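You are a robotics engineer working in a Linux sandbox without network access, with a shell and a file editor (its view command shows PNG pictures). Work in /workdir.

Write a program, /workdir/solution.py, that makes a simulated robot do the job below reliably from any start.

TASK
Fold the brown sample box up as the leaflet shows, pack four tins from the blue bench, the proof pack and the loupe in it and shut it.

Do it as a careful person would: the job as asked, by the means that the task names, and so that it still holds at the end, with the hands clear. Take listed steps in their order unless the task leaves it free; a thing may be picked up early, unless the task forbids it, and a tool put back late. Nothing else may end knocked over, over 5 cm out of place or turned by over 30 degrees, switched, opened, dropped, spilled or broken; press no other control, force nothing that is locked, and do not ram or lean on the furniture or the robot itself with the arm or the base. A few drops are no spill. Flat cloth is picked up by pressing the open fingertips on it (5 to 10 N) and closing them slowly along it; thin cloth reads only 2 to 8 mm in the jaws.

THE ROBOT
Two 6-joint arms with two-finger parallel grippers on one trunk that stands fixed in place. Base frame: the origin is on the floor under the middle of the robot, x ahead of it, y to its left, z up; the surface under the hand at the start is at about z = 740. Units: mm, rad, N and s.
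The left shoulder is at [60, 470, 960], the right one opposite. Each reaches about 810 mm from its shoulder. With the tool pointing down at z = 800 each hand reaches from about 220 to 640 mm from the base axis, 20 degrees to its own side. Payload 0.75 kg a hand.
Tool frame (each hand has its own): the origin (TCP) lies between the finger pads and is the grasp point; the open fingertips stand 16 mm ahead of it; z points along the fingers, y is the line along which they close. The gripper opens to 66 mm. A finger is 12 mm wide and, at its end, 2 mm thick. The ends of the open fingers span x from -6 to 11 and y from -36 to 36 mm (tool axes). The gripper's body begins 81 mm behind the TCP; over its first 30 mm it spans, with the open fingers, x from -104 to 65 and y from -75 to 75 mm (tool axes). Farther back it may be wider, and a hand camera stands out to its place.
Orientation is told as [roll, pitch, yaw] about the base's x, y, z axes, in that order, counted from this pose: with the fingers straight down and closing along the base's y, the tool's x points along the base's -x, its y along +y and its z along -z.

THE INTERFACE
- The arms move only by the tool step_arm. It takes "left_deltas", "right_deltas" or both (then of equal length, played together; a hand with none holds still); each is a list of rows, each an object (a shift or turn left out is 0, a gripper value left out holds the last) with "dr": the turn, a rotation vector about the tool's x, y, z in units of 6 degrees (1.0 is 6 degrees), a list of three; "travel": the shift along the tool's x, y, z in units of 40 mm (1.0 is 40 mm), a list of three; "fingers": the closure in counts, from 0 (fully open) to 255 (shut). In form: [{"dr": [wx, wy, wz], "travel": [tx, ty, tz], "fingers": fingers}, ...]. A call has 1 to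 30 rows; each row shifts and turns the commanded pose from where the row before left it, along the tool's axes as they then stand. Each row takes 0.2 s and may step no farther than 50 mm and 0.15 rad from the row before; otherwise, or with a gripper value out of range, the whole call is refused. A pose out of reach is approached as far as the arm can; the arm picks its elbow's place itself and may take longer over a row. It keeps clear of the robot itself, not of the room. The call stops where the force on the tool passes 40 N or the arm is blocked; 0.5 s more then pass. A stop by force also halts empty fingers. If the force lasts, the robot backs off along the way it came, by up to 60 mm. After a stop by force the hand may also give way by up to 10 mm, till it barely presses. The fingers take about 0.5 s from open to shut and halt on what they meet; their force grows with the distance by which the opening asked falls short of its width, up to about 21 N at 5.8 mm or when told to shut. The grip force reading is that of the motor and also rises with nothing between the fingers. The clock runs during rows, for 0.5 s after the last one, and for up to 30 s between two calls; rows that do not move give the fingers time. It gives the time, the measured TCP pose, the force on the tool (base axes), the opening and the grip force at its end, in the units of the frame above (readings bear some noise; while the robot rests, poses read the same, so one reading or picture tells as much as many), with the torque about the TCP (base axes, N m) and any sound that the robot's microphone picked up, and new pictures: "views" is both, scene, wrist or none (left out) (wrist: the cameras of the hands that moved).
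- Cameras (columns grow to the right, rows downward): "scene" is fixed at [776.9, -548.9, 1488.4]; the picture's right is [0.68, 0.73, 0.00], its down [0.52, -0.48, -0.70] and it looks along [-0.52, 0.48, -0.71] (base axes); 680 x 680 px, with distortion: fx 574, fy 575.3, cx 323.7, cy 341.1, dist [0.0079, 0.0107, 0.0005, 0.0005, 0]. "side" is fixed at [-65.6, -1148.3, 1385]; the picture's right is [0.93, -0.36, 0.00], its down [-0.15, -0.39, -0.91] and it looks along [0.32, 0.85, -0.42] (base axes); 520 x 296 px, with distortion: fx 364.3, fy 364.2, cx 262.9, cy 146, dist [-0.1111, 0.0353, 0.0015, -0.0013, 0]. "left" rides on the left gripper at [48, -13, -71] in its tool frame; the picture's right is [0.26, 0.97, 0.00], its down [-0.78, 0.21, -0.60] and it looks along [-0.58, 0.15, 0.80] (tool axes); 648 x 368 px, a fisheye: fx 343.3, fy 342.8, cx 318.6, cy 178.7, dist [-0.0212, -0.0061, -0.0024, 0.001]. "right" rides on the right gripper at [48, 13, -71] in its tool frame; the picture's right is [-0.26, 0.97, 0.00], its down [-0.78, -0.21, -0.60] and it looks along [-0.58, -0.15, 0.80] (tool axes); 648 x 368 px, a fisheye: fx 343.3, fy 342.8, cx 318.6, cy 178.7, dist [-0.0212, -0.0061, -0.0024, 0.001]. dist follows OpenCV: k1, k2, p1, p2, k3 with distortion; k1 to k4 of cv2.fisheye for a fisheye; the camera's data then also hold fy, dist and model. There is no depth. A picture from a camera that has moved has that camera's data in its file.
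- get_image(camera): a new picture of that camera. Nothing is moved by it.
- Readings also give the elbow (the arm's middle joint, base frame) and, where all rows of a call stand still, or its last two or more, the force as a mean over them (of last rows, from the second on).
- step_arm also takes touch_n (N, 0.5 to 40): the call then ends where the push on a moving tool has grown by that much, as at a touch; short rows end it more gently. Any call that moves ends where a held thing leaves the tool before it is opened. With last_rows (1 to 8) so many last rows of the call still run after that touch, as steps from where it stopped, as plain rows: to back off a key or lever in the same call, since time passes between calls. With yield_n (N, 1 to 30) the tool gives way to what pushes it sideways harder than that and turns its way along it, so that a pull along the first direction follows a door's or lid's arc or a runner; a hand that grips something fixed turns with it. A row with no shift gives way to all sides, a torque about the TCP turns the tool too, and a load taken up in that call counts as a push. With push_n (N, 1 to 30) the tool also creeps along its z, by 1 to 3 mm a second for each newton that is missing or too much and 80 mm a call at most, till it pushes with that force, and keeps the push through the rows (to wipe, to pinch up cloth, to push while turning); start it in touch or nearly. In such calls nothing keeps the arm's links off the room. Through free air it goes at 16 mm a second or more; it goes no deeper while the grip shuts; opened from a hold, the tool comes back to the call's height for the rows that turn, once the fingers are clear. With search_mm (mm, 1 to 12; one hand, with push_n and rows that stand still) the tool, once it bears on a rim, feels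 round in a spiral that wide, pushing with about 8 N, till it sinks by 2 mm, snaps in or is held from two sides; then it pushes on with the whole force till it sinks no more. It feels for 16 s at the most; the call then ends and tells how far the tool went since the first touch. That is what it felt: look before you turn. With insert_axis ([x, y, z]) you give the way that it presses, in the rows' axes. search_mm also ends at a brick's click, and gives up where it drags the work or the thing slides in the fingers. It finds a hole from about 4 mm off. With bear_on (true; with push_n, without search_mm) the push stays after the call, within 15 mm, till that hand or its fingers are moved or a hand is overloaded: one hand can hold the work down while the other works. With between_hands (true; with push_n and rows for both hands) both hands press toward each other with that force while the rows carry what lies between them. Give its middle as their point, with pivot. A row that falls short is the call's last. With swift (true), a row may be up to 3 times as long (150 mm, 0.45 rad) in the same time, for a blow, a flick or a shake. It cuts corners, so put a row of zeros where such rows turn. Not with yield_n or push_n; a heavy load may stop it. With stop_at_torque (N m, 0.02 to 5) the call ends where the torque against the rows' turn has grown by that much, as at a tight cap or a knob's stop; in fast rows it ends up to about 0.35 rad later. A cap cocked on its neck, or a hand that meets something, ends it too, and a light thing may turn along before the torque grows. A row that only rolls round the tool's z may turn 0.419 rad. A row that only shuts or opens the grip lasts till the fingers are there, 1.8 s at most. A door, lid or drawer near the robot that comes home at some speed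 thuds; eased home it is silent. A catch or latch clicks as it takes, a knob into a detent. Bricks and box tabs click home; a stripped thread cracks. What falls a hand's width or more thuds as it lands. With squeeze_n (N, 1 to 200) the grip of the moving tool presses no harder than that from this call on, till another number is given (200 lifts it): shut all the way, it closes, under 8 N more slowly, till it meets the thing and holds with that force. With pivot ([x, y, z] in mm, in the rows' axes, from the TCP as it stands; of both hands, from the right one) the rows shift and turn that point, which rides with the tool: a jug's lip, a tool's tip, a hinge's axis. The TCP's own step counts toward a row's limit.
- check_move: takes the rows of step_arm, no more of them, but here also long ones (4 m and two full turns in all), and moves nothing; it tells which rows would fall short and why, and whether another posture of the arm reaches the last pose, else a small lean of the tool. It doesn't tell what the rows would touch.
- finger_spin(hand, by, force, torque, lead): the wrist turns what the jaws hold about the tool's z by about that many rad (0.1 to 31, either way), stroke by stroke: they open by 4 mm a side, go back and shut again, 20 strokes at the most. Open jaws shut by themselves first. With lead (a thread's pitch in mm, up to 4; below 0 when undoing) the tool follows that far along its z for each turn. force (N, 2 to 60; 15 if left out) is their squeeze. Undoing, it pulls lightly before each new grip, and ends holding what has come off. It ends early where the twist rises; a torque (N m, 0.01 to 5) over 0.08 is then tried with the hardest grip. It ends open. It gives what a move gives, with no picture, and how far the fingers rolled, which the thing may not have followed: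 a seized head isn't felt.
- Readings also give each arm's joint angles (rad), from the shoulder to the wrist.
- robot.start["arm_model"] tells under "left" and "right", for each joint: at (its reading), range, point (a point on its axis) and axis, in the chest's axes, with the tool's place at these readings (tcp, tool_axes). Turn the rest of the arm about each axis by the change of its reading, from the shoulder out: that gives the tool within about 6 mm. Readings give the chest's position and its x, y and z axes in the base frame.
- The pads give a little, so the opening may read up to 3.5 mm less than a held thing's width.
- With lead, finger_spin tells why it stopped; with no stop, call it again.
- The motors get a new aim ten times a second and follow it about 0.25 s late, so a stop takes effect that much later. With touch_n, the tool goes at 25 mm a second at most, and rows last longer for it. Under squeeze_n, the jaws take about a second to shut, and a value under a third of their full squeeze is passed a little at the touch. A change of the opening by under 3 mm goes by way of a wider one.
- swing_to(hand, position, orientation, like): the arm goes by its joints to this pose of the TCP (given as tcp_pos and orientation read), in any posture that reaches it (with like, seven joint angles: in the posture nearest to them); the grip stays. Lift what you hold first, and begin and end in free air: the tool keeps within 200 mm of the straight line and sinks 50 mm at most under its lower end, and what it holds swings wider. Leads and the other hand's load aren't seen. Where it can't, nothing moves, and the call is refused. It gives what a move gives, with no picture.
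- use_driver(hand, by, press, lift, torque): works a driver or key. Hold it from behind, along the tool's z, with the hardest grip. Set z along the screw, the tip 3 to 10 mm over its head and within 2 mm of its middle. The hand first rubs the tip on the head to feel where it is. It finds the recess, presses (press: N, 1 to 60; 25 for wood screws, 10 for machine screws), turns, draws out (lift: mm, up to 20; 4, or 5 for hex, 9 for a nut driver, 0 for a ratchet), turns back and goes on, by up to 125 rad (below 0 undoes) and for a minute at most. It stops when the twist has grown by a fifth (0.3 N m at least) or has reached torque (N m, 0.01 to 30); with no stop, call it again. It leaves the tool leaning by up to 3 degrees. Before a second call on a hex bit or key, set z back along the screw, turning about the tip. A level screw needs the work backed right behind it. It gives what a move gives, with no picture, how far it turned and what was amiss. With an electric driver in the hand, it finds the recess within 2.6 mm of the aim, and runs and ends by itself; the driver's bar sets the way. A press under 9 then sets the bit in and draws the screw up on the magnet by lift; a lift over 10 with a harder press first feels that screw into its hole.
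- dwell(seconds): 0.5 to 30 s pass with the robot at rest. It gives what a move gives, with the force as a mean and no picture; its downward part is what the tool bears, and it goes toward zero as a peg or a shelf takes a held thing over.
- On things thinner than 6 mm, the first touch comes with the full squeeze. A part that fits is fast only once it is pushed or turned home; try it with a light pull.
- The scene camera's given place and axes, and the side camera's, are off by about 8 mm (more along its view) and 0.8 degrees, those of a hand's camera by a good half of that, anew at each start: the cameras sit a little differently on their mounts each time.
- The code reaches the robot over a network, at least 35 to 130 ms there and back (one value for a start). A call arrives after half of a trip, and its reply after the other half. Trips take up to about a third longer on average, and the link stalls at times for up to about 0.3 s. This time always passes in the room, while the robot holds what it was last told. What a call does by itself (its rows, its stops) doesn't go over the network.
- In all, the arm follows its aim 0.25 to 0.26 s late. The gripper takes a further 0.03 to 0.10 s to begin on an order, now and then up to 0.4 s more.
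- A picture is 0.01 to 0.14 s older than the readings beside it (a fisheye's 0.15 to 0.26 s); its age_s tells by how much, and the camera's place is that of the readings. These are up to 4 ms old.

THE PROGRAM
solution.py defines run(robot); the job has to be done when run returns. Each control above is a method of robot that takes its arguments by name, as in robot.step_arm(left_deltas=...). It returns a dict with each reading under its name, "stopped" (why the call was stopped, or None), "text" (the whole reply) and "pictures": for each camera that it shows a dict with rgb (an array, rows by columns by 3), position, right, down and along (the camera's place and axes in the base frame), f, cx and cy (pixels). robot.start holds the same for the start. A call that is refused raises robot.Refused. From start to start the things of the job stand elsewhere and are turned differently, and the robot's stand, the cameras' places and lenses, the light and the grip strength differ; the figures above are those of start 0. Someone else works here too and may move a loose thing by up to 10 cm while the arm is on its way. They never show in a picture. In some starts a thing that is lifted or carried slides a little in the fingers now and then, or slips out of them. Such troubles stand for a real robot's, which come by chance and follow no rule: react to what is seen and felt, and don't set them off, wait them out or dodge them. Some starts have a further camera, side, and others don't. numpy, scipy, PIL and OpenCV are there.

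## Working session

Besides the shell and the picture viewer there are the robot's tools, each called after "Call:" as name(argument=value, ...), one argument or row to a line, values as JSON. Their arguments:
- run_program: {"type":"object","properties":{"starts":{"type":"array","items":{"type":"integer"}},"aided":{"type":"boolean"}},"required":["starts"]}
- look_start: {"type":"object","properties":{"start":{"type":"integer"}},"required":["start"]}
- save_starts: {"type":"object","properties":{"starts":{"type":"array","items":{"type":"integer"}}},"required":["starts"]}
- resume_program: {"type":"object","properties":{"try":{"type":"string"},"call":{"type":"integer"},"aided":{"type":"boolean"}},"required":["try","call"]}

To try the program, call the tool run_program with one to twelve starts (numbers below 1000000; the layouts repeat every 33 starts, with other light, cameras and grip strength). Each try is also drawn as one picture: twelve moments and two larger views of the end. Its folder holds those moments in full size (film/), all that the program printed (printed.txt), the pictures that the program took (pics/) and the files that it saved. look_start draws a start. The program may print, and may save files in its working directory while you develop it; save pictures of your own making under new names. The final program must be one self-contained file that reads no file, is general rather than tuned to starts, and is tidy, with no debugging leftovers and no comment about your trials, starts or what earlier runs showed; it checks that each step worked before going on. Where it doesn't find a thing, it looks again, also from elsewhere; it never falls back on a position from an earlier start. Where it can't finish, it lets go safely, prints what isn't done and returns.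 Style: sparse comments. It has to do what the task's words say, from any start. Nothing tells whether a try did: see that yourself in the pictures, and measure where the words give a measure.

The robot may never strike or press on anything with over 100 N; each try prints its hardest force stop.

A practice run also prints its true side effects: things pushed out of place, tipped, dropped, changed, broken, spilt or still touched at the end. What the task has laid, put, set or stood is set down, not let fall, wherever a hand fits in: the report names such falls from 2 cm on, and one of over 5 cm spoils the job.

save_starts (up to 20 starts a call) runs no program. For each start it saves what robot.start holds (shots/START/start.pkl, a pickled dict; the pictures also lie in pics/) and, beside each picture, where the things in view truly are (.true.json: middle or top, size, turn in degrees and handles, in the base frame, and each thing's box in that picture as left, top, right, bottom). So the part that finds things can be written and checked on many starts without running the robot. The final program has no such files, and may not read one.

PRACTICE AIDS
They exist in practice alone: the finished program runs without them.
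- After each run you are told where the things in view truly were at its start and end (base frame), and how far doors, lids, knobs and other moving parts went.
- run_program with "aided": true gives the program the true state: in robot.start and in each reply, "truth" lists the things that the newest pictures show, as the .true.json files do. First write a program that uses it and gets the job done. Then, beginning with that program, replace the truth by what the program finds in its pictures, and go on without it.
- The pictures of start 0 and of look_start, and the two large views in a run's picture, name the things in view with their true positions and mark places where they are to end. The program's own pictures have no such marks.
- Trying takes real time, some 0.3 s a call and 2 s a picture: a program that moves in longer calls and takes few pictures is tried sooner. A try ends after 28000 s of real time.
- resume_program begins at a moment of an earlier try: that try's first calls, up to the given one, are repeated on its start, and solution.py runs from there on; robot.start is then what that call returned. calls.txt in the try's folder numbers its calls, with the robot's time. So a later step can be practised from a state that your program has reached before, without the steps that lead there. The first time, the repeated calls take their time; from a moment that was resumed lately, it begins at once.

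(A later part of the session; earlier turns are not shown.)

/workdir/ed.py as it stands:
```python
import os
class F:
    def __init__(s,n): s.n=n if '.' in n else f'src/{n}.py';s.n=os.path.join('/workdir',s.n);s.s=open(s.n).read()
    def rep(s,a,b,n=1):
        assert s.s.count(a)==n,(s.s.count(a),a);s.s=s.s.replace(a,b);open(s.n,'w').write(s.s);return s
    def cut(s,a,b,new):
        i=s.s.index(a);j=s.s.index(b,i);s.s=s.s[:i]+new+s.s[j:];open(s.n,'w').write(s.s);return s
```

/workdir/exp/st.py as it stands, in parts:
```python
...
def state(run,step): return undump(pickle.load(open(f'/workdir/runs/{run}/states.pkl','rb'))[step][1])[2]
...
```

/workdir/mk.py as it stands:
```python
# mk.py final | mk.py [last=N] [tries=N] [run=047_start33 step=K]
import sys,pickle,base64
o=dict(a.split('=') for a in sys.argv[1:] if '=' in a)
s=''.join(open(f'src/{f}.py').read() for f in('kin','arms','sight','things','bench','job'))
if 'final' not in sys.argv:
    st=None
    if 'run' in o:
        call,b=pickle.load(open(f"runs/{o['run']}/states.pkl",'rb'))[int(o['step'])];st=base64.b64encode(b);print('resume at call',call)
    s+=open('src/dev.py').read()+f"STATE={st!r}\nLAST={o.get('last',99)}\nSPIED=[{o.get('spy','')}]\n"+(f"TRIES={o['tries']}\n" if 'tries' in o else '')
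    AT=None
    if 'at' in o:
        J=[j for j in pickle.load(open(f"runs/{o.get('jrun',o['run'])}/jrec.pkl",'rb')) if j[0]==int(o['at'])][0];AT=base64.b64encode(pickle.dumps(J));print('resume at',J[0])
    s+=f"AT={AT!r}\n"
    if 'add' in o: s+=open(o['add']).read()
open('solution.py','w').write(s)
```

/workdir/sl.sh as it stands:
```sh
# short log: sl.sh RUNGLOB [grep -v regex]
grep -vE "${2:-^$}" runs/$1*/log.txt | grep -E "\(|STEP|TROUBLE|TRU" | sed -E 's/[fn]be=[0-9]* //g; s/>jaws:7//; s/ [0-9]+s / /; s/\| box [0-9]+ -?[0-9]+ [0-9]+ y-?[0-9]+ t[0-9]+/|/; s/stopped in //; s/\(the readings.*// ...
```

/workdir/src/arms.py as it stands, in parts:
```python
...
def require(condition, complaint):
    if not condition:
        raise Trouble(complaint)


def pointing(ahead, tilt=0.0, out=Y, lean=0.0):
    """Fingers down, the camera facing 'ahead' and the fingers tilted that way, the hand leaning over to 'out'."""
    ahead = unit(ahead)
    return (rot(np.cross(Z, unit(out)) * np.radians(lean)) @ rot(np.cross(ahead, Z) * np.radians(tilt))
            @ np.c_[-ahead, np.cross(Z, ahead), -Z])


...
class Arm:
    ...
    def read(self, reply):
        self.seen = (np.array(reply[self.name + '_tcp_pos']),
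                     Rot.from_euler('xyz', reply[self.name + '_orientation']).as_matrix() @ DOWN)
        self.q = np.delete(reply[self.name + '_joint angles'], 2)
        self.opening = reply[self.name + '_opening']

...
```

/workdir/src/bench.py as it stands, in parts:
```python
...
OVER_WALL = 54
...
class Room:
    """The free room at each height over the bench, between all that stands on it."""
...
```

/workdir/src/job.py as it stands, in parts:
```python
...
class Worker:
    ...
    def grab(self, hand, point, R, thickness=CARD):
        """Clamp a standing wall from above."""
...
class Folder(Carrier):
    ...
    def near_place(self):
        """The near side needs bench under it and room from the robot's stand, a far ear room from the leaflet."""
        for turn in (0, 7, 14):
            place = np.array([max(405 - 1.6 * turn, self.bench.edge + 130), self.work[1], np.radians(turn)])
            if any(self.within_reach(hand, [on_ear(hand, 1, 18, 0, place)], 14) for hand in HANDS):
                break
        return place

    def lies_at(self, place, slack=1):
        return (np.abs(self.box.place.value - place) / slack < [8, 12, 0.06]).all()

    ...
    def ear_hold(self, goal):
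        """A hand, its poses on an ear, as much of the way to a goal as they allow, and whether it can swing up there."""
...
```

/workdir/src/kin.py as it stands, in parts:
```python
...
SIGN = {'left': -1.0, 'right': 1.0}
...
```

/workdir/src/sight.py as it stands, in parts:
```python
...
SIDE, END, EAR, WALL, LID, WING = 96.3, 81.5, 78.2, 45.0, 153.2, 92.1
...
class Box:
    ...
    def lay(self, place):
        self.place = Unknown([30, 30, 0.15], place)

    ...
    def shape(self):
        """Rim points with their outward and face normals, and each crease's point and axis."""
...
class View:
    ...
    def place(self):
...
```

```bash
cd /workdir && cat mock.py all.sh; sh sl.sh 073_start115 "zzzz" | grep -n "STEP\|Could\|TROUBLE" | tail -22
```

```text
# kinematic dry run of the dev build: python3 mock.py start...   (perception replaced by truth)
import sys,pickle,numpy as np,util,traceback,time
from scipy.spatial.transform import Rotation as Rot
from scipy.spatial.distance import cdist
S={'__name__':'sol'};exec(compile(open(__import__('os').environ.get('SOL','solution.py')).read(),'solution.py','exec'),S);globals().update({k:v for k,v in S.items() if k[0]!='_'})
src=open('exp/off.py').read();exec(src[src.index('REF='):src.index('def draw')])
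class Mock:
    class Refused(Exception):pass
    def __init__(s,n):
        s.n=n;s.start=util.load(n);s.r=dict(s.start);s.aim={h:Arm(h,s.start).aim for h in HANDS};s.stat={};s.trail=[]
    def attach(s,g,G):
        s.g=g;T=util.truth(s.n);s.room=None
        def look(hands,spot,scene=True):
            for h in hands: g.let_go(h)
            g.rig.fly({h:station(h,spot) for h in hands},opening=66,hold=2);return []
        g.look=look;G['require']=lambda c,t:require(c or t=='the wall does not stand',t)
        def survey():
            look(HANDS,OVER_THINGS[1])
            for h in HANDS:
                for sp in OVER_BLANK+OVER_THINGS[:1]: look([h],sp)
            look(HANDS,LOOKOUT)
            g.box=Box(boxpose(T)+JIT*np.random.RandomState(s.n+int(JIT*100)).uniform(-1,1,3)*[1,1,.004]);g.things=[Thing(t['name'],t['centre'][:2],np.radians(t['yaw'])) for t in T if t['name'] in WANTED]
            d=pickle.load(open('shots/benches.pkl','rb'))[s.n];g.bench=Bench.__new__(Bench);vars(g.bench).update(d);g.fixtures=Room(g.bench,None,[])
            s.packed=[];g.work=np.array([WORK_X,np.clip(g.box.point([0,70,0])[1]-70,*WORK_Y),0.])+OFF
        g.survey=survey
        def locate(hands=HANDS,creases=None,spot=LOOKOUT):
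            look(hands,spot)
            for k,v in (creases or {}).items(): g.box.expect(k,v[0],5)
            if 'flap' in (creases or {}): g.box.expect('back',25,5)
            return []
        g.locate=locate
        g.view=lambda h:None;G['find_things']=lambda V,b,**k:list(s.packed) if k else [t for t in g.things]
        s.packed=[];bring=g.bring
        def bring2(t,R,route,end):
            bring(t,R,route,end);xy=(end[0]+end[1]@GRIP)[:2]
            if g.inside(xy): s.packed.append(Thing(t.kind,xy,np.arctan2(end[1][1,1],end[1][0,1])+np.pi/2))
            s.trail.append('%s%s>%s n%d h%d t%.0f'%(t.kind[0],f0(t.xy),f0(xy-g.work[:2]*g.inside(xy)),len(route),max(r[1] for r in route),np.degrees(np.arccos(-R[2,2]))))
        g.bring=bring2;eh=g.ear_hold
        def eh2(*a):
            r=eh(*a);s.trail.append(str(r[1].args[:3])+f0(r[2][-1]*[1,1,57.3]));return r
        g.ear_hold=eh2
    def note(s,k,v):
        step=[l for l in LOG if l.startswith('STEP')][-1].split()[1];d=s.stat.setdefault(k,{});d[step]=min(d.get(step,1e9),v)
        if v<dict(reach=12,q5=12,lim=6,stand=15,hands=22)[k]: log('  LOW',k,'%.0f'%v,getattr(s,'who','') if k=='hands' else '')
    def step_arm(s,**k):
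        r=dict(s.r);r['stopped']=None;n=max(len(k.get(h+'_deltas',[])) for h in HANDS);r['time_s']+=n*.2+.6
        for i in range(n):
            P={}
            for h in HANDS:
                if h+'_deltas' in k:
                    row=k[h+'_deltas'][i];p,R=s.aim[h];t=np.array(row['travel'])*40;d=np.array(row['dr'])*np.radians(6)
                    assert np.linalg.norm(t)<=50 and np.linalg.norm(d)<=.15
                    s.aim[h]=(p+R@t,R@rot(d))
                    if 'fingers' in row:
                        w=66*(1-row['fingers']/255);f=sys._getframe()
                        while f and w<1:
                            if f.f_code.co_name=='pinch_ear': w=38
                            if f.f_code.co_name=='roll_inner_wall': w=8;r['heard']='click click'
                            if f.f_code.co_name=='clamp': w=f.f_locals['thinnest']+1
                            f=f.f_back
                        r[h+'_opening']=w
                    q=inverse(h,*s.aim[h],near=np.delete(r[h+'_joint angles'],2))
                    s.note('reach',605.9-np.linalg.norm(s.aim[h][0]-s.aim[h][1][:,2]*PALM-shoulder(h)));s.note('q5',np.degrees(q[4]));s.note('lim',np.degrees(np.minimum(q-Q_LOW,Q_HIGH-q).min()))
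                    q=q+SAG*gravity(h,q);p,R=chain(h,q)[:2]
                    r[h+'_tcp_pos']=p;r[h+'_orientation']=Rot.from_matrix(R@DOWN).as_euler('xyz');r[h+'_joint angles']=np.insert(q,2,0)
                pts=np.r_[hand_points(r[h+'_opening']),[(x,y,z) for x in(-30,30) for y in(-30,30) for z in(-140,-170,-200,-230)]]
                P[h]=W=s.aim[h][0]+pts@s.aim[h][1].T
                s.note('stand',np.maximum(W[:,0]-180,np.maximum(W[:,2]-833,773-W[:,2])).min())
            D=cdist(*P.values());i,j=np.unravel_index(D.argmin(),D.shape);s.who=f0(pts[i])+f0(pts[j])+f0(P['left'][i]-P['right'][j]);s.note('hands',D.min())
        s.r=r;return r
    def swing_to(s,**k): return s.r
    def dwell(s,seconds): s.r=dict(s.r);s.r['time_s']+=seconds;return s.r
JIT=float(([a[4:] for a in sys.argv if a.startswith('jit=')]+[0])[0])
OFF=np.array([float(x) for x in ([a[4:] for a in sys.argv if a.startswith('off=')]+['0,0,0'])[0].split(',')])
for n in [int(a) for a in sys.argv[1:] if a.isdigit()]:
    LOG.clear();m=Mock(n);t=time.time();print('##',n,end=' ');S['run'](m)
    print('  ','; '.join(m.trail),'%.0fs'%(time.time()-t))
    print('  ',' | '.join(k+' '+' '.join('%s:%.0f'%kv for kv in m.stat[k].items() if kv[1]<lim) for k,lim in dict(reach=20,q5=20,lim=10,stand=20,hands=30).items()))
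    open('/tmp/mock.log','w').write('\n'.join(LOG))
# sh all.sh [mock options]: dry run of all layouts
python3 mock.py $(seq 0 16) $@ > /tmp/m1 2>&1 & python3 mock.py $(seq 17 32) $@ > /tmp/m2 2>&1; wait
cat /tmp/m1 /tmp/m2 | sed 's/[tpl]([^;]*; //g' | tr '\n' ' ' | sed 's/##/\n/g; s/  */ /g' | cut -c1-200
149:STEP 6 fold the near front ear in call 192
166:STEP 7 fold the far front ear in call 209
177:STEP 8 raise the front wall call 217
203:STEP 9 roll the inner wall over call 247
231:STEP 10 raise the back wall call 276
251:STEP 11 fold the far wing in call 297
262:STEP 12 fold the near wing in call 306
273:STEP 13 fold the flap in call 315
296:STEP 14 pack thing 1 of 6 call 337
313:STEP 15 pack thing 2 of 6 call 354
330:STEP 16 pack thing 3 of 6 call 371
347:STEP 17 pack thing 4 of 6 call 389
365:STEP 18 pack thing 5 of 6 call 409
368:  TROUBLE the tin is gone from its place
399:  TROUBLE the tin came down on something
431:STEP 19 pack thing 6 of 6 call 475
449:STEP 20 shut the lid call 491
454:  TROUBLE right hand out of reach, approached as far as the arm can
465:  TROUBLE right hand out of reach, approached as far as the arm can
476:  TROUBLE right hand out of reach, approached as far as the arm can
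487:  TROUBLE right hand out of reach, approached as far as the arm can
498:  TROUBLE right hand out of reach, approached as far as the arm can
```

```bash
cd /workdir && cat src/arms.py; cat src/dev.py
```

```text
STIFFNESS = np.array([43.0, 230, 230, 78, 45, 10])
SAG = np.array([0, 2.0, 2.5, 6, 10, 0]) / 1000
LAG = np.array([2.4, 3.4, 6.2, 3.7, 2.7, 2.5]) / 1000
LAG_BY_LOAD = np.array([0, 1.35, 0, 0, 0, 0]) / 1000
TIP = np.array([2.5, 0.0, 16.0])
OPEN = 66.0


class Trouble(Exception):
    pass


def require(condition, complaint):
    if not condition:
        raise Trouble(complaint)


def pointing(ahead, tilt=0.0, out=Y, lean=0.0):
    """Fingers down, the camera facing 'ahead' and the fingers tilted that way, the hand leaning over to 'out'."""
    ahead = unit(ahead)
    return (rot(np.cross(Z, unit(out)) * np.radians(lean)) @ rot(np.cross(ahead, Z) * np.radians(tilt))
            @ np.c_[-ahead, np.cross(Z, ahead), -Z])


def axes_of(fingers, jaws):
    fingers = unit(fingers)
    jaws = unit(jaws - fingers * (jaws @ fingers))
    return np.c_[np.cross(jaws, fingers), jaws, fingers]


def blend(a, b, t):
    return a[0] + (b[0] - a[0]) * t, a[1] @ rot(rotvec(a[1].T @ b[1]) * t)


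def strides(a, b, step, turn):
    return max(np.linalg.norm(b[0] - a[0]) / step, np.linalg.norm(rotvec(a[1].T @ b[1])) / turn)


def line(a, b, step=25.0, turn=0.11):
    count = int(strides(a, b, step, turn)) + 1
    return [blend(a, b, (i + 1) / count) for i in range(count)]


def reachable(hand, pose):
    q = inverse(hand, *pose)
    return q is not None and (q > Q_LOW + [0, 0, 0.26, 0.6, 2.1, 0.1]).all() and (q < Q_HIGH - 0.1).all()


class Arm:
    """One arm: 'aim' is what its motors were told, 'goal' the true pose that is meant, 'want' the push to exert."""

    def __init__(self, name, reply):
        self.name = name
        self.joints = Unknown([0.02, 0.008, 0.008, 0.025, 0.03, 0.03])
        self.read(reply)
        self.asked = self.opening
        self.halted()
        self.rest()

    def halted(self):
        q = inverse(self.name, *self.seen, near=self.q)
        q = self.q if q is None else q
        self.aim = chain(self.name, q - SAG * gravity(self.name, q))[:2]
        self.push, self.stale = np.zeros(3), True

    def read(self, reply):
        self.seen = (np.array(reply[self.name + '_tcp_pos']),
                     Rot.from_euler('xyz', reply[self.name + '_orientation']).as_matrix() @ DOWN)
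        self.q = np.delete(reply[self.name + '_joint angles'], 2)
        self.opening = reply[self.name + '_opening']

    def rest(self):
        self.goal, self.q_goal = self.pose, self.q + self.joints.value
        self.lead, self.trim, self.push, self.want = np.zeros(6), np.zeros(3), np.zeros(3), np.zeros(3)

    @property
    def pose(self):
        p, R = chain(self.name, self.q + self.joints.value + FLEX * gravity(self.name, self.q))[:2]
        return p + self.seen[0] - chain(self.name, self.q)[0], R

    def angles(self, pose, near=None):
        q = inverse(self.name, pose[0] + self.trim, pose[1], near)
        require(q is not None and (q > Q_LOW).all() and (q < Q_HIGH).all(), f'the {self.name} arm cannot reach there')
        return q

    def row(self, pose, opening=None):
        """The row that brings the soft joints to this pose, in spite of sag and friction."""
        change = self.want - self.push
        self.push = self.push + change * min(1, 3 / (np.linalg.norm(change) + 1e-9))
        q = self.angles(pose, self.q_goal)
        load = gravity(self.name, q)
        self.lead = np.clip(self.lead + (q - self.q_goal) / 0.002, -1, 1)
        points, axes = chain(self.name, q)[2:]
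        torque = np.cross(axes, pose[0] + pose[1] @ TIP - points) @ self.push / 1000
        told = (q - self.joints.value - (SAG + FLEX) * load + torque / STIFFNESS
                + self.lead * (LAG + LAG_BY_LOAD * np.abs(load)))
        aim = chain(self.name, np.clip(told, Q_LOW, Q_HIGH))[:2]
        p, R = blend(self.aim, aim, 1 / max(1, strides(self.aim, aim, 49, 0.148)))
        row = {'travel': (self.aim[1].T @ (p - self.aim[0]) / 40).tolist(),
               'dr': (rotvec(self.aim[1].T @ R) / np.radians(6)).tolist()}
        if opening is not None and abs(opening - self.asked) > 3.2:
            self.asked = opening
            row['fingers'] = float(np.clip(255 * (1 - opening / OPEN), 0, 255))
        self.aim, self.goal, self.q_goal, self.stale = (p, R), pose, q, False
        return row


class Rig:
    def __init__(self, robot):
        self.robot = robot
        self.arms = {hand: Arm(hand, robot.start) for hand in HANDS}
        self.reply, self.clicks, self.adrift = robot.start, 0, False

    def take(self, reply):
        self.reply = reply
        self.clicks += str(reply.get('heard')).count('click')
        for arm in self.arms.values():
            arm.read(reply)

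    def wait(self, seconds):
        if seconds:
            self.take(self.robot.dwell(seconds=seconds))

    def send(self, paths, openings, **call):
        before = [dict(vars(arm)) for arm in self.arms.values()]
        try:
            for hand, arm in self.arms.items():
                if hand in paths:
                    call[hand + '_deltas'] = [arm.row(*each) for each in zip(paths[hand], openings)]
                elif arm.stale or not np.allclose(arm.push, arm.want):
                    call[hand + '_deltas'] = [arm.row(arm.goal) for _ in openings]
            self.take(self.robot.step_arm(**call))
        except (Trouble, self.robot.Refused) as refusal:
            for arm, state in zip(self.arms.values(), before):
                vars(arm).update(state)
            raise Trouble(str(refusal))
        stop = self.reply['stopped'] or ' '.join(key for key in self.reply if 'out of reach' in key)
        if stop:
            self.adrift = True
            for arm in self.arms.values():
                arm.halted()
        return stop

    def follow(self, paths, opening=None, hold=0, carrying=False, **options):
        """Play one pose a row for each hand named."""
        count = max(len(path) for path in paths.values()) + hold
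        paths = {hand: path + [path[-1] if path else self.arms[hand].goal] * count for hand, path in paths.items()}
        openings = opening + opening[-1:] * hold if isinstance(opening, list) else [opening] * count
        first = 0
        while first < count:
            last = min(count, first + 30)
            stop = self.send({hand: path[first:last] for hand, path in paths.items()}, openings[first:last],
                             **(options if last == count else {}))
            require(not stop or 'left the tool' in stop and not carrying, stop)
            played = re.search(r'row (\d+)', stop)
            first = first + int(played[1]) if played else last
            # Half-shut jaws do not keep still after a stop, so what they are closing on cannot wait.
            if self.adrift and not isinstance(opening, list):
                self.anchor()
                first = min(first, count - 1)

    def move(self, hand, *poses, step=25.0, **options):
        path = [self.arms[hand].goal]
        for pose in poses:
            path += line(path[-1], pose, step)
        self.follow({hand: path[1:]}, **options)

    def together(self, *pairs, step=6.0, **options):
        paths = {hand: [self.arms[hand].goal] for hand in HANDS}
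        for pair in pairs:
            legs = [(paths[hand][-1], pose) for hand, pose in zip(HANDS, pair)]
            count = max(len(line(*leg, step)) for leg in legs)
            for hand, leg in zip(HANDS, legs):
                paths[hand] += [blend(*leg, (i + 1) / count) for i in range(count)]
        self.follow({hand: path[1:] for hand, path in paths.items()}, **options)

    def fly(self, poses, **options):
        """Go through free air, all joints turning evenly."""
        paths = {}
        for hand, pose in poses.items():
            arm = self.arms[hand]
            arm.trim = np.zeros(3)
            ends = arm.q_goal, arm.angles(pose)
            rough = [chain(hand, q)[:2] for q in np.linspace(*ends, 9)]
            count = int(8 * max(strides(a, b, 32, 0.135) for a, b in zip(rough, rough[1:]))) + 2
            paths[hand] = [chain(hand, q)[:2] for q in np.linspace(*ends, count)[1:]]
        self.follow(paths, **options)

    def anchor(self):
        """Tell the robot outright to stay where it is, since a stop leaves its aim unknown."""
        self.adrift = False
        for hand, arm in self.arms.items():
            arm.halted()
            p, R = arm.aim
            with contextlib.suppress(self.robot.Refused):
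                self.take(self.robot.swing_to(hand=hand, position=p.tolist(),
                                              orientation=Rot.from_matrix(R @ DOWN).as_euler('xyz').tolist()))

    def settle(self, hand):
        arm = self.arms[hand]
        for _ in range(3):
            miss = arm.goal[0] - arm.pose[0]
            if np.linalg.norm(miss) < 1.2:
                return
            arm.trim = np.clip(arm.trim + 0.8 * miss, -8, 8)
            self.move(hand, hold=1)

    def press(self, **forces):
        for hand, force in forces.items():
            self.arms[hand].want = np.zeros(3) + force
        change = max(np.linalg.norm(arm.want - arm.push) for arm in self.arms.values())
        if change > 0.01:
            self.follow({hand: [] for hand in forces}, hold=1 + int(change / 3))


import pickle,base64,zlib,traceback,sys,time
np.set_printoptions(suppress=True,linewidth=200)
DIG=[0];LOG=[];CALL=[0];SPY=[None]
def log(*a): LOG.append(' '.join(map(str,a)))
def f1(v): return '('+','.join('%.1f'%x for x in v)+')'
def f0(v): return '('+','.join('%.0f'%x for x in v)+')'
TN={'back wall':'back','lid':'lid','lid flap':'flap','inner wall':'inner','front wall':'front','wall top':'top','left lid wing':'nw','right lid wing':'fw','left side':'ns','right side':'fs','left back ear':'nbe','right back ear':'fbe','left front ear':'nfe','right front ear':'ffe'}
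def short(n): return n if ' ' not in n else ''.join(w[0] for w in n.split())
def truthline(reply):
    T=reply.get('truth') or []
    o=' '.join(sorted({'%s=%.*f'%(TN.get(t['name'][17:],t['name']),DIG[0],t['now']) for t in T if abs(t.get('now',0))>1.9}))
    b=['box %d %d %d y%d t%d'%(*t['centre'],t['yaw'],t['tilt']) for t in T if t['name']=='brown sample box'][:1]
    return ' '.join(b+[o])
def run(robot):
    mock=type(robot).__name__=='Mock'
    g=Folder(robot);states={};first=0
    if STATE:
        class U(pickle.Unpickler):
            def persistent_load(s,n): return globals()[n]
        first,CALL[0],d=U(__import__('io').BytesIO(zlib.decompress(base64.b64decode(STATE)))).load();vars(g).update(d);g.rig.arms=g.arms;g.fixtures=Room(g.bench,None,[])
        for a in g.arms.values(): a.read(robot.start)
        if AT:
            J=pickle.loads(base64.b64decode(AT));CALL[0]=J[0]
            for a,j in zip(g.arms.values(),J[3]):
                _,a.aim,a.lead,a.push,a.trim,a.q_goal=j[:6];a.want=a.push;p,R=chain(a.name,a.q_goal)[:2];a.goal=p-a.trim,R;a.asked=a.opening;a.stale=False
    take=g.rig.take
    def take2(reply):
        take(reply);CALL[0]+=1
        JREC.append((CALL[0],reply['time_s'],bool(reply['stopped']),[(a.q,a.aim,a.lead,a.push,a.trim,a.q_goal,a.seen,reply[h+'_ft_force']) for h,a in g.arms.items()]))
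        fr=[f for f in traceback.extract_stack() if hasattr(Folder,f.name) and f.name not in('insist','__init__')]
        s='%d %.0fs %s'%(CALL[0],reply['time_s'],'>'.join('%s:%d'%(f.name,f.lineno-getattr(Folder,f.name).__code__.co_firstlineno) for f in fr[-2:]))
        for h,a in g.arms.items():
            key=(tuple(a.goal[0].round(1)),a.asked,tuple(a.want))
            if g.box and getattr(a,'last',None)!=key:
                c,B=g.box.frame;t=lambda P:B.T@(P[0]+P[1]@TIP-c)
                s+=' %s%s e%s F%s w%.1f'%(h[0].upper(),f0(t(a.goal)),f1(t(a.pose)-t(a.goal)),f0(reply[h+'_ft_force']),a.opening)
            elif np.linalg.norm(reply[h+'_ft_force'])>30: s+=' %s!F%s'%(h[0].upper(),f0(reply[h+'_ft_force']))
            a.last=key
        if reply.get('heard'): s+=' HEARD '+str(reply['heard'])
        if reply['stopped']: s+=' STOP '+reply['stopped'][:70]
        for k in reply:
            if 'out of reach' in k: s+=' SHORT '+k+str(reply[k])[:200]
        if SPY[0] and reply.get('pictures'): s+=' | '+truthline(reply)
        log(s)
    g.rig.take=take2
    send=g.rig.send
    g.rig.send=lambda p,o,**k:send(p,o,**({'views':SPY[0]} if SPY[0] and not mock else {})|k)
    loc=g.locate
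    def locate(*a,**k):
        V=loc(*a,**k)
        log('  LOC',f1(g.box.place.value*[1,1,57.3]),' '.join(sorted('%s=%.0f'%(short(n),g.box[n]) for n in NAMES if abs(g.box[n])>1.9)),'mis %.3f'%misfit(g.box,V),[len(v.misses) for v in V])
        log('  TRU',truthline(g.rig.reply))
        REC.append((CALL[0],a,k,dump(g.box),{n:({q:w for q,w in p.items() if q!='rgb'}) for n,p in g.rig.reply['pictures'].items()},{q:w for q,w in g.rig.reply.items() if q not in('pictures','text')}))
        return V
    def dump(o):
        class P(pickle.Pickler):
            def persistent_id(s,x): return x.__name__ if isinstance(x,type) and x.__name__ in('Box','Unknown','Arm','Camera','Bench','Thing','Room') else None
        b=__import__('io').BytesIO();P(b,2).dump(o);return zlib.compress(b.getvalue())
    REC=[];JREC=[]
    if mock: robot.attach(g,globals())
    else: g.locate=locate
    steps=list(g.steps())
    try:
        for i,st in list(enumerate(steps))[first:LAST]:
            states[i]=mock or (CALL[0],dump((i,CALL[0],{k:v for k,v in vars(g).items() if k not in('rig','fixtures') and not callable(v)})))
            log('STEP',i,st[0],'call',CALL[0]);SPY[0]='scene' if i in SPIED else None
            def step():
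                try: st[1]()
                except Trouble as e: log('  TROUBLE',e);raise
            ok=g.insist(st[0],step,st[2])
            if i<2 or st[2] is None:
                log('  THINGS',' '.join(t.kind[0]+f0(t.xy)+'%.2f'%t.score for t in g.things),'PACKED',' '.join(t.kind[0]+f0(t.xy)+'%.2f'%t.score for t in g.packed))
            if i==0 and ok: log('  CAL',*[f1(np.degrees(a.joints.value)) for a in g.arms.values()],'edge',g.bench.edge,'box',f1(g.box.place.value*[1,1,57.3]),truthline(g.rig.reply))
            if not ok: print('FAILED',i,st[0]);break
        else: print('END OK %.0f s'%g.rig.reply['time_s'])
    except Exception as e:
        print('EXC',repr(e)[:200]);log(traceback.format_exc())
        if mock: raise
    if not mock:
        open('log.txt','w').write('\n'.join(LOG)+'\n');pickle.dump(states,open('states.pkl','wb'));pickle.dump(REC,open('rec.pkl','wb'));pickle.dump(JREC,open('jrec.pkl','wb'))
```

```bash
cd /workdir && sh sl.sh 073_start115 "zzzz" | sed -n 380,432p | cut -c1-170; grep -n "THING_HEIGHT\|^WIDTH\|^RADIUS" src/things.py | head
```

```text
423 scan:4>look:2 L(-102,389,267) e(0.6,-0.9,1.0) F(9,-3,-0) w66.0 R(-58,-369,267) e(2.5,0.1,0.1) F(10,2,1) w66.0
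424 scan:4>look:2 L(-60,212,276) e(-1.4,-0.7,-0.2) F(-6,5,-2) w66.0 R(-38,-188,276) e(-0.9,1.6,-2.5) F(-5,-4,-2) w66.0
425 pack:7>stand_by:2 R(5,-275,219) e(0.7,-0.7,1.1) F(10,5,2) w66.0
426 pack:16>pick:2 L(-103,360,162) e(1.7,-0.1,0.5) F(7,-2,-1) w66.0
427 pack:16>pick:3 L(-92,319,66) e(-1.4,0.9,-0.6) F(1,1,4) w66.0
428 pack:16>pick:15 L(-84,305,30) e(-1.3,-0.2,0.6) F(-5,4,4) w66.0
430 pack:16>pick:17 L(-81,295,6) e(0.1,0.1,-0.4) F(-5,2,5) w66.0
431 pick:19>clamp:1 L(-81,295,6) e(1.5,-0.1,-0.5) F(-2,1,2) w41.4
432 pack:16>bring:17 L(-81,295,18) e(2.1,-0.6,-0.7) F(4,-2,-7) w41.4
433 pack:16>bring:18 L(185,79,18) e(-1.3,0.0,-4.3) F(14,-10,-6) w41.4
434 pack:16>bring:18 L(-47,34,60) e(0.5,-0.7,-1.0) F(7,-11,-6) w41.4
435 pack:16>bring:19 L(-47,34,20) e(0.5,-0.4,0.6) F(0,-1,7) w41.4
436 pack:16>bring:19 L(-47,34,8) e(2.8,-4.5,9.6) F(-3,8,17) w41.4
438 pack:16>bring:25 L(206,225,18) e(2.9,-0.1,-1.2) F(18,-6,-7) w41.4
439 pack:16>bring:25 L(-81,295,18) e(0.9,-1.3,-0.8) F(-0,2,2) w41.1
443 pack:16>bring:26 L(-81,295,6) e(3.3,-2.4,7.5) F(-13,8,28) w41.1
444 pack:16>bring:26 L(-81,295,6) e(1.1,-0.1,0.6) F(-3,2,4) w50.1
445 pack:16>bring:26 L(-81,295,61) e(0.6,0.9,-0.1) F(0,0,-7) w50.1
446 pack:16>bring:26 L(-100,361,162) e(-0.6,0.7,-0.6) F(1,-1,-6) w50.1
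  TROUBLE the tin came down on something
447 look_again:2>retreat:8 L(-101,362,161) e(-0.6,0.5,-0.2) F(2,-0,3) w64.0 R(5,-277,221) e(0.0,0.0,0.1) F(2,1,-1) w66.0
448 look_again:2>retreat:14 L(-112,387,216) e(0.5,-0.7,-0.3) F(1,-1,-5) w64.0
449 look_again:2>retreat:15 L(-28,303,219) e(-0.7,-0.3,-0.4) F(-6,4,-3) w64.0
450 look_again:2>retreat:8 R(5,-277,221) e(-0.2,-0.4,-0.1) F(-0,0,2) w66.0
451 look_again:2>retreat:15 R(5,-275,219) e(0.2,-0.5,-0.7) F(-9,-4,-3) w66.0
  LOC (292.2,-21.3,-3.5) back=27 ffe=90 flap=77 front=90 fs=90 fw=79 inner=90 nfe=90 ns=90 nw=80 top=90 mis 0.006 [237, 185, 235]
  TRU box 291 -18 741 y-4 t0 ffe=90 flap=74 front=89 fw=79 inner=90 nw=79 top=89
455 locate:2>look:2 L(-12,51,175) e(-0.2,-1.8,-0.5) F(-7,12,-1) w64.0
  LOC (291.7,-19.5,-3.7) back=27 ffe=90 flap=77 front=89 fs=89 fw=80 inner=90 nfe=90 ns=90 nw=80 top=90 mis 0.006 [99, 312]
  TRU box 291 -18 741 y-4 t0 back=27 fs=90 ns=90 nw=79 top=89
456 scan:4>look:2 L(100,357,245) e(1.6,0.4,-0.1) F(11,-5,0) w64.0 R(142,-302,245) e(0.9,-0.5,-0.8) F(-12,-4,-4) w66.0
457 scan:4>look:2 L(-26,399,267) e(1.2,0.3,0.5) F(9,-3,0) w64.0 R(22,-360,267) e(2.0,-1.5,0.5) F(11,3,1) w66.0
458 scan:4>look:2 L(16,221,276) e(-2.4,0.2,0.1) F(-7,5,-2) w64.0 R(42,-178,276) e(-0.5,0.2,-0.9) F(-9,-7,-4) w66.0
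459 pack:7>stand_by:2 R(85,-265,219) e(1.3,-0.1,0.5) F(10,5,2) w66.0
460 pack:16>pick:2 L(-25,370,162) e(1.2,-0.2,2.7) F(7,-0,-0) w64.0
461 pack:16>pick:3 L(-13,329,66) e(1.6,-0.7,-0.3) F(1,1,5) w64.0
462 pack:16>pick:15 L(-6,313,30) e(0.8,-0.5,0.1) F(-5,3,4) w64.0
463 pack:16>pick:17 L(-3,302,6) e(0.8,0.0,-0.9) F(-4,4,4) w64.0
464 pick:19>clamp:1 L(-3,302,6) e(2.2,-0.7,-1.0) F(-5,2,7) w40.9
465 pack:16>bring:17 L(-3,302,18) e(3.5,-1.1,-0.8) F(5,-2,-8) w40.9
466 pack:16>bring:18 L(126,42,60) e(0.3,-1.2,-3.3) F(12,-11,-6) w40.9
467 pack:16>bring:18 L(-57,30,60) e(1.1,0.1,-3.1) F(-6,9,2) w40.9
468 pack:16>bring:19 L(-57,30,20) e(-1.1,0.9,-2.4) F(0,-0,3) w40.9
471 pack:16>bring:19 L(-57,30,8) e(0.4,-1.9,3.1) F(-2,3,4) w40.9
472 pack:16>bring:19 L(-57,30,8) e(1.3,-2.2,2.9) F(-1,3,4) w49.9
473 pack:16>bring:19 L(-57,30,63) e(0.6,-0.3,1.7) F(0,-2,-7) w49.9
474 pack:16>bring:19 L(-9,78,164) e(3.0,-1.7,2.1) F(1,-1,-5) w49.9
475 locate:2>look:2 L(-11,49,175) e(0.8,-0.5,-2.1) F(-7,13,-2) w66.0
  LOC (288.3,-15.2,-4.1) back=26 ffe=90 flap=77 front=89 fs=90 fw=80 inner=90 nfe=90 ns=90 nw=80 top=90 mis 0.005 [113, 303]
  TRU box 288 -14 741 y-4 t0 back=26 fs=90 inner=90 ns=90 top=89
  THINGS t(468,360)0.95 PACKED t(235,-35)0.94 t(238,16)0.93 t(346,-41)0.91 l(292,9)0.91 p(287,-42)0.81
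STEP 19 pack thing 6 of 6 call 475
477 pack:16>pick:2 L(152,387,176) e(3.0,0.7,-1.8) F(13,-3,-2) w66.0
3:THING_HEIGHT = 19.0
4:WIDTH = {'tin': 43.0, 'loupe': 40.0, 'proof pack': 40.0}
5:RADIUS = {'tin': 21.5, 'loupe': 20.0, 'proof pack': 34.0}
60:    plane = grid(*bounds, cell, BENCH + floor + THING_HEIGHT - 0.5)
```

```bash
cd /workdir; sh sl.sh 073_start135 "zzzz" | grep -B7 -A3 "TROUBLE" | cut -c1-200 | head -40
```

```text
386 pack:16>pick:2 R(-35,-341,176) e(-0.3,-2.0,1.1) F(8,4,2) w66.0
387 pack:16>pick:3 R(-35,-341,71) e(-2.2,-1.6,-0.4) F(2,0,5) w66.0
388 pack:16>pick:15 R(-34,-341,32) e(-3.2,-1.7,-0.1) F(1,1,4) w66.0
390 pack:16>pick:17 R(-34,-341,6) e(-0.2,-1.4,-0.7) F(1,1,4) w66.0
391 pick:19>clamp:1 R(-34,-341,6) e(0.3,-1.7,-1.1) F(3,2,6) w41.4
392 pack:16>bring:17 R(-34,-341,18) e(-0.5,-1.4,-1.2) F(2,2,-8) w41.4
393 pack:16>bring:18 R(56,-21,60) e(-59.0,-214.7,-49.4) F(8,6,-7) w0.0 STOP row 9 (right hand): the held thing left the tool; the comma
  TROUBLE row 9 (right hand): the held thing left the tool; the commanded pose is now the measured one
395 look_again:2>retreat:8 L(-13,306,220) e(-0.4,0.3,-0.7) F(4,-0,4) w65.7 R(-3,-237,11) e(-1.3,-2.2,-1.1) F(5,4,-3) w0.0
399 look_again:2>retreat:15 L(-13,304,219) e(-1.1,-1.3,-0.7) F(-9,3,-4) w65.7
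400 look_again:2>retreat:8 R(-5,-239,10) e(-0.3,-0.2,-0.8) F(3,2,2) w14.1
```

```bash
cd /workdir && cat > /tmp/e.py <<'E'
from ed import F
F('bench').rep("OVER_WALL = 54","OVER_WALL = 64")
F('bench').rep("LIFTS = (12, 28, OVER_WALL, 85,","LIFTS = (15, 30, OVER_WALL, 90,")
F('job').rep("require(arm.pose[0][2] < pose[0][2] + 9, f'the {thing.kind} came","require(arm.pose[0][2] < pose[0][2] + 13, f'the {thing.kind} came")
F('job').rep("""        self.grab(hand, (-SIDE - 1.5, -35 * SIGN[hand], 20), pointing(Y * SIGN[hand], tilt))
""","""        s = 1 if self.box.place.value[0] < 345 and self.box['far side'] >= 76 else -1
        self.grab(hand, (s * (SIDE + 1.5), -35 * SIGN[hand], 28 if self.packed else 20), pointing(Y * SIGN[hand], tilt))
""")
F('job').rep("by its near side.\"\"\"","by a side that stands.\"\"\"")
F('job').rep("""        ends = map(np.array, itertools.product(*np.c_[goal, (start + goal) / 2, start, self.work]))
""","""        ends = map(np.array, itertools.product(*np.c_[goal, (start + goal) / 2, start, self.work]))
        ends = [goal] + [end for end in ends if not self.lies_at(end)]
""")
F('job').rep("""            for _ in range(4):
                if not (bent""","""            for _ in range(5):
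                if not (bent""")
E
PYTHONPATH=. python3 /tmp/e.py
python3 - <<'E'
s=open('/workdir/mock.py').read()
s=s.replace("vars(g.bench).update(d);g.fixtures","vars(g.bench).update(d);H=g.bench.height;H[:,100:]=np.roll(H,-int(SH/2),1)[:,100:]*(np.arange(H.shape[1])[100:]<H.shape[1]-10);g.fixtures")
s=s.replace("OFF=np.array(","SH=float(([a[3:] for a in sys.argv if a.startswith('sh=')]+[0])[0])\nOFF=np.array(")
open('/workdir/mock.py','w').write(s)
E
cat exp/s2.py - > /tmp/a.py <<E
w=Folder.__new__(Folder);vars(w).update(state('073_start133',2));w.fixtures=Room(w.bench,None,[])
g=w.near_place()
for k in range(4):
    hand,pose,way,sw=w.ear_hold(g);print(hand,pose.args,way[-1].round(2),sw);w.box.lay(way[-1])
E
python3 - < /tmp/a.py; python3 mk.py; sh all.sh jit=12 sh=10
```

```text
right ('right', 1, 13, np.float64(-8.151784481039055e-05)) [382.6 -10.    0. ] False
right ('right', 1, 13, np.float64(-8.151784481039055e-05)) [368.   -10.     0.12] False
left ('left', 1, 13, np.float64(-8.151784481039055e-05)) [382.6  -10.     0.24] True
left ('left', 1, 13, np.float64(-8.151784481039055e-05)) [382.6  -10.     0.24] True

 0 END OK 1142 s ('right', 1, 13)(383,-10,0); ('right', 1, 13)(368,-10,7); ('left', 1, 13)(383,-10,14); l(268,392)>(48,31) n38 h64 t0 14s reach 17:17 18:17 19:18 | q5 2:15 3:18 11:18 | lim 3:6 19:10 |
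 1 END OK 1066 s ('right', -1, 13)(383,-10,14); ('left', 1, 13)(383,-10,14); l(268,336)>(48,31) n38 h64 t0 12s reach 17:15 19:17 | q5 2:15 3:18 11:18 | lim 2:10 3:6 19:10 | stand 2:4 3:16 8:15 | hands
 2 END OK 1056 s ('left', 1, 35)(405,-10,0); ('left', 1, 13)(405,-10,0); l(316,344)>(48,31) n35 h64 t0 11s reach 2:18 17:14 18:19 19:18 | q5 2:9 3:18 11:18 | lim 2:6 3:6 17:6 18:8 19:8 | stand 2:17 3:
 3 END OK 1005 s ('right', 1, 13)(405,-10,0); t(481,353)>(-56,35) n25 h64 t0 13s reach 17:17 18:18 19:17 | q5 2:11 3:18 11:18 | lim 2:9 3:6 17:8 18:8 19:8 | stand 2:17 3:16 8:15 | hands 4:15 9:28 20:8
 4 END OK 1057 s ('left', 1, 26)(405,-10,0); ('left', 1, 13)(405,-10,0); l(433,379)>(-48,31) n27 h64 t0 14s reach 2:18 17:17 18:15 19:17 | q5 2:9 3:18 11:18 | lim 2:5 3:6 17:8 18:7 19:8 | stand 2:17 3
 5 END OK 976 s ('right', 1, 13)(405,4,0); t(535,429)>(48,31) n28 h64 t0 11s reach 16:13 19:16 | q5 2:10 3:18 11:19 | lim 2:9 3:7 16:7 | stand 2:17 3:16 8:15 | hands 4:14 9:28 20:9 
 6 END OK 979 s ('right', 1, 13)(405,4,0); t(561,471)>(48,31) n32 h64 t0 12s reach 16:13 17:19 18:18 19:16 | q5 2:10 3:18 11:19 | lim 2:8 3:7 16:7 17:10 | stand 2:17 3:16 8:15 | hands 4:14 9:28 20:9 
 7 END OK 973 s ('left', 1, 13)(405,-10,0); l(323,421)>(48,31) n34 h64 t0 13s reach 17:17 18:17 19:18 | q5 2:9 3:18 11:18 | lim 2:8 3:6 17:8 18:8 19:8 | stand 2:17 3:16 8:15 | hands 4:15 9:28 20:8 
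 8 END OK 952 s ('left', 1, 18)(426,4,0); l(685,339)>(56,39) n30 h64 t24 11s reach 15:13 17:16 18:18 | q5 2:12 3:18 11:19 | lim 2:8 3:7 15:7 17:8 18:8 19:8 | stand 3:16 8:15 | hands 4:14 9:28 20:9 
 9 END OK 1002 s ('right', 1, 13)(405,4,0); t(515,409)>(48,31) n28 h64 t0 11s reach 16:13 17:16 18:16 19:16 | q5 2:10 3:18 11:19 | lim 2:9 3:7 16:7 17:8 18:8 19:8 | stand 2:17 3:16 8:15 | hands 4:14 9
 10 END OK 973 s ('left', 1, 13)(405,4,0); t(309,397)>(48,31) n36 h64 t0 11s reach 16:13 18:18 19:16 | q5 2:10 3:18 11:19 | lim 2:5 3:7 16:7 17:8 18:8 19:8 | stand 2:17 3:16 8:15 | hands 4:14 9:28 20:
 11 END OK 1050 s ('left', -1, 13)(405,-10,0); ('left', 1, 13)(405,-10,0); t(501,380)>(48,31) n26 h64 t0 13s reach 1:7 2:13 17:12 18:18 19:16 | q5 2:9 3:18 11:18 | lim 1:10 2:6 3:6 19:10 | stand 2:17 
 12 END OK 1020 s ('left', 1, 13)(408,4,0); t(455,487)>(48,31) n33 h64 t0 14s reach 1:14 15:11 16:13 17:16 18:18 19:16 | q5 2:10 3:18 11:19 | lim 1:7 3:7 15:7 16:7 17:10 18:10 19:10 | stand 2:18 3:16 
 13 END OK 1081 s ('right', -1, 13)(405,-10,0); ('right', 1, 13)(405,-10,0); t(332,360)>(52,39) n35 h64 t12 12s reach 17:15 18:12 19:16 | q5 2:11 3:18 11:18 | lim 2:10 3:6 19:9 | stand 2:17 3:16 8:15 
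 14 END OK 1055 s ('right', 1, 35)(405,-10,0); ('left', 1, 13)(405,-10,0); t(595,328)>(-56,35) n23 h64 t0 14s reach 2:18 17:17 18:17 | q5 2:9 3:18 11:18 | lim 2:6 3:6 17:8 18:8 19:8 | stand 2:17 3:16 
 15 END OK 999 s ('left', 1, 13)(405,-10,0); l(573,353)>(48,31) n24 h64 t0 9s reach 16:18 17:18 18:17 19:20 | q5 2:9 3:18 11:18 | lim 2:8 3:6 16:10 17:8 18:8 19:8 | stand 2:17 3:16 8:15 | hands 4:15 9
 16 END OK 976 s ('right', 1, 13)(405,-10,0); t(467,363)>(48,31) n27 h64 t0 8s reach 17:11 18:17 19:16 | q5 2:11 3:18 11:18 | lim 2:9 3:6 17:7 18:8 19:8 | stand 2:17 3:16 8:15 | hands 4:15 9:28 20:8 
 17 END OK 1023 s ('right', 1, 13)(405,-10,0); l(420,344)>(48,31) n28 h64 t0 11s reach 1:20 17:16 18:18 19:17 | q5 2:11 3:18 11:18 | lim 1:9 2:5 3:6 17:9 18:8 19:8 | stand 2:17 3:16 8:15 | hands 4:15 
 18 END OK 1076 s ('left', 1, 26)(405,-10,0); ('left', 1, 13)(405,-10,0); t(316,344)>(48,31) n35 h64 t0 10s reach 1:18 2:18 17:18 18:16 19:17 | q5 2:9 3:18 11:18 | lim 1:7 2:6 3:6 17:7 18:9 19:8 | sta
 19 END OK 996 s ('right', 1, 13)(405,4,0); t(469,504)>(48,31) n33 h64 t0 10s reach 16:13 18:19 19:16 | q5 2:10 3:18 11:19 | lim 2:9 3:7 16:7 | stand 2:17 3:16 8:15 | hands 4:14 9:28 20:9 
 20 END OK 984 s ('right', 1, 18)(405,-10,0); l(389,457)>(-48,35) n33 h64 t0 10s reach 2:15 17:17 18:16 19:15 | q5 2:11 3:18 11:18 | lim 2:5 3:6 17:8 18:8 19:9 | stand 2:17 3:16 8:15 | hands 4:15 9:28
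 21 END OK 973 s ('right', 1, 18)(430,-10,0); t(620,338)>(48,31) n23 h64 t0 12s reach 17:17 18:17 19:16 | q5 2:13 3:18 11:18 | lim 2:7 3:6 17:8 18:8 19:8 | stand 3:16 8:15 | hands 4:15 9:28 20:8 
 22 END OK 1146 s ('right', 1, 13)(405,-10,-9); ('left', -1, 13)(405,-10,0); ('left', 1, 13)(405,-10,0); t(292,344)>(-56,35) n36 h64 t0 16s reach 1:20 2:18 17:16 18:17 19:17 | q5 2:9 3:18 11:18 | lim 
 23 END OK 1000 s ('right', 1, 13)(405,-10,0); t(543,310)>(48,31) n22 h64 t0 13s reach 17:18 18:16 19:18 | q5 2:11 3:18 11:18 | lim 3:6 17:8 18:8 19:8 | stand 2:17 3:16 8:15 | hands 4:15 9:28 20:8 
 24 END OK 953 s ('left', 1, 13)(405,-10,0); t(270,390)>(48,31) n38 h64 t0 11s reach 17:17 18:16 19:18 | q5 2:9 3:18 11:18 | lim 2:7 3:6 17:8 18:8 19:8 | stand 2:17 3:16 8:15 | hands 4:15 9:28 20:8 
 25 END OK 976 s ('right', 1, 13)(405,-10,0); t(551,365)>(48,31) n25 h64 t0 13s reach 17:19 18:17 19:17 | q5 2:11 3:18 11:18 | lim 3:6 17:10 18:10 19:10 | stand 2:17 3:16 8:15 | hands 4:15 9:28 20:8 
 26 END OK 1035 s ('left', 1, 26)(430,-10,0); ('right', 1, 18)(430,-10,0); t(475,384)>(48,31) n26 h64 t0 11s reach 2:19 14:15 17:14 18:17 19:17 | q5 2:13 3:18 11:18 | lim 2:6 3:6 17:8 18:8 19:8 | stan
 27 END OK 1022 s ('left', 1, 18)(428,4,0); l(578,505)>(-48,31) n34 h64 t0 11s reach 17:18 18:18 19:19 | q5 2:12 3:18 11:19 | lim 2:8 3:7 15:7 17:8 18:8 19:8 | stand 3:16 8:15 | hands 4:14 9:28 20:9 
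 28 END OK 1056 s ('right', 1, 35)(430,4,0); ('left', 1, 18)(430,4,0); l(357,448)>(48,31) n33 h64 t0 14s reach 2:16 16:13 17:13 18:16 19:16 | q5 2:13 3:18 11:19 | lim 2:5 3:7 16:7 17:8 18:8 19:8 | sta
 29 END OK 1022 s ('right', 1, 13)(405,-10,0); t(452,344)>(48,31) n27 h64 t0 12s reach 18:18 19:17 | q5 2:11 3:18 11:18 | lim 2:10 3:6 17:8 18:8 19:8 | stand 2:17 3:16 8:15 | hands 4:15 9:28 20:8 
 30 END OK 1042 s ('left', -1, 35)(383,-10,-3); ('left', 1, 13)(383,-10,14); t(381,362)>(48,31) n31 h64 t0 12s reach 17:16 18:17 19:17 | q5 2:15 3:18 11:18 | lim 2:9 3:6 19:10 | stand 2:16 3:16 8:15 |
 31 END OK 980 s ('left', 1, 13)(383,-10,14); t(295,361)>(48,31) n37 h90 t0 10s reach 15:17 17:13 18:19 19:18 | q5 2:15 3:18 11:18 | lim 3:6 19:10 | stand 2:16 3:16 8:15 | hands 4:15 9:28 20:8 
 32 END OK 996 s ('left', 1, 13)(405,4,0); t(589,435)>(48,31) n29 h64 t0 11s reach 16:13 17:18 18:18 19:18 | q5 2:10 3:18 11:19 | lim 2:6 3:7 16:6 17:8 18:10 19:10 | stand 2:17 3:16 8:15 | hands 4:14 
```

```bash
cd /workdir; python3 mk.py run=073_start133 step=2 last=5
```

```text
resume at call 52
```

Call:
resume_program(
  try="073_start133",
  call=52,
  aided=true,
)

```text
start 133: the program ran to its end; ended at 474 s after 160 calls; force stops 0; side effects: ink box is still touched; picture: runs/075_start133/film.png
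truly, at the start (base frame, mm): brown sample box middle [375.0, -132.0, 741.0], turned 1.0 degrees; tin middle [449.0, -370.0, 749.0], turned 19.0 degrees; brown sample box inside top [375.0, -130.0, 743.0], turned 1.0 degrees; tin middle [448.0, 247.0, 749.0], turned -13.0 degrees; tin middle [377.0, -361.0, 749.0], turned 73.0 degrees; tin middle [561.0, 218.0, 749.0], turned 127.0 degrees; proof pack middle [320.0, -445.0, 749.0], turned 138.0 degrees; loupe middle [319.0, 249.0, 749.0], turned -85.0 degrees; brown sample box lid middle [372.0, 71.0, 741.0], turned to 0.0 degrees (shut 90.0, open 0.0); brown sample box left lid wing middle [263.0, 73.0, 741.0], turned to 0.0 degrees (shut 90.0, open 0.0); brown sample box lid flap middle [371.0, 166.0, 741.0], turned to 0.0 degrees (shut 90.0, open 0.0); brown sample box back wall middle [374.0, -28.0, 741.0], turned to -0.0 degrees (shut 90.0, open 0.0); brown sample box right lid wing middle [482.0, 76.0, 741.0], turned to 0.0 degrees (shut 90.0, open 0.0); brown sample box left back ear middle [255.0, -30.0, 741.0], turned to 0.0 degrees (shut 90.0, open 0.0); brown sample box right back ear middle [493.0, -27.0, 741.0], turned to 0.0 degrees (shut 90.0, open 0.0); brown sample box left side middle [256.0, -133.0, 741.0], turned to 0.0 degrees (shut 90.0, open 0.0)
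truly, at the end (base frame, mm): brown sample box middle [369.0, -1.0, 742.0], turned 1.0 degrees; tin middle [505.0, 303.0, 749.0], turned -13.0 degrees; brown sample box inside top [369.0, 1.0, 743.0], turned 1.0 degrees; tin middle [561.0, 218.0, 749.0], turned 127.0 degrees; tin middle [377.0, -361.0, 749.0], turned 73.0 degrees; proof pack middle [320.0, -445.0, 749.0], turned 138.0 degrees; loupe middle [268.0, 343.0, 749.0], turned -84.0 degrees; tin middle [449.0, -370.0, 749.0], turned 19.0 degrees; brown sample box front wall middle [371.0, -105.0, 742.0], turned to 1.1 degrees (shut 90.0, open 0.0); brown sample box wall top middle [371.0, -131.0, 742.0], turned to 0.0 degrees (shut 90.0, open 0.0); brown sample box inner wall middle [372.0, -156.0, 743.0], turned to -0.0 degrees (shut 90.0, open 0.0); brown sample box right front ear middle [470.0, -106.0, 764.0], turned to -0.4 degrees (shut 90.0, open 0.0); brown sample box left front ear middle [267.0, -109.0, 764.0], turned to -12.8 degrees (shut 90.0, open 0.0); brown sample box right side middle [467.0, 1.0, 764.0], turned to 84.0 degrees (shut 90.0, open 0.0); brown sample box left side middle [271.0, -3.0, 764.0], turned to 87.3 degrees (shut 90.0, open 0.0); brown sample box left back ear middle [295.0, 77.0, 765.0], turned to 87.0 degrees (shut 90.0, open 0.0)
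truly, parts that move: brown sample box lid turns from 90 (shut) to 0 (open) degrees: 0 at the start, -0.2 to 0.1 on the way, -0.1 at the end; brown sample box left lid wing turns from 90 (shut) to 0 (open) degrees: 0 at the start, 0 to 1.4 on the way, 1.2 at the end; brown sample box lid flap turns from 90 (shut) to 0 (open) degrees: 0 at the start, 0 to 0 on the way, 0 at the end; brown sample box back wall turns from 90 (shut) to 0 (open) degrees: -0 at the start, -0.8 to 11.5 on the way, -0.1 at the end; brown sample box right lid wing turns from 90 (shut) to 0 (open) degrees: 0 at the start, 0 to 1.4 on the way, 1.4 at the end; brown sample box left back ear turns from 90 (shut) to 0 (open) degrees: 0 at the start, -27.9 to 155 on the way, 87 at the end; brown sample box right back ear turns from 90 (shut) to 0 (open) degrees: 0 at the start, -14.2 to 1.3 on the way, -0.6 at the end; brown sample box left side turns from 90 (shut) to 0 (open) degrees: 0 at the start, 0 to 146.3 on the way, 87.3 at the end
END OK 474 s
```

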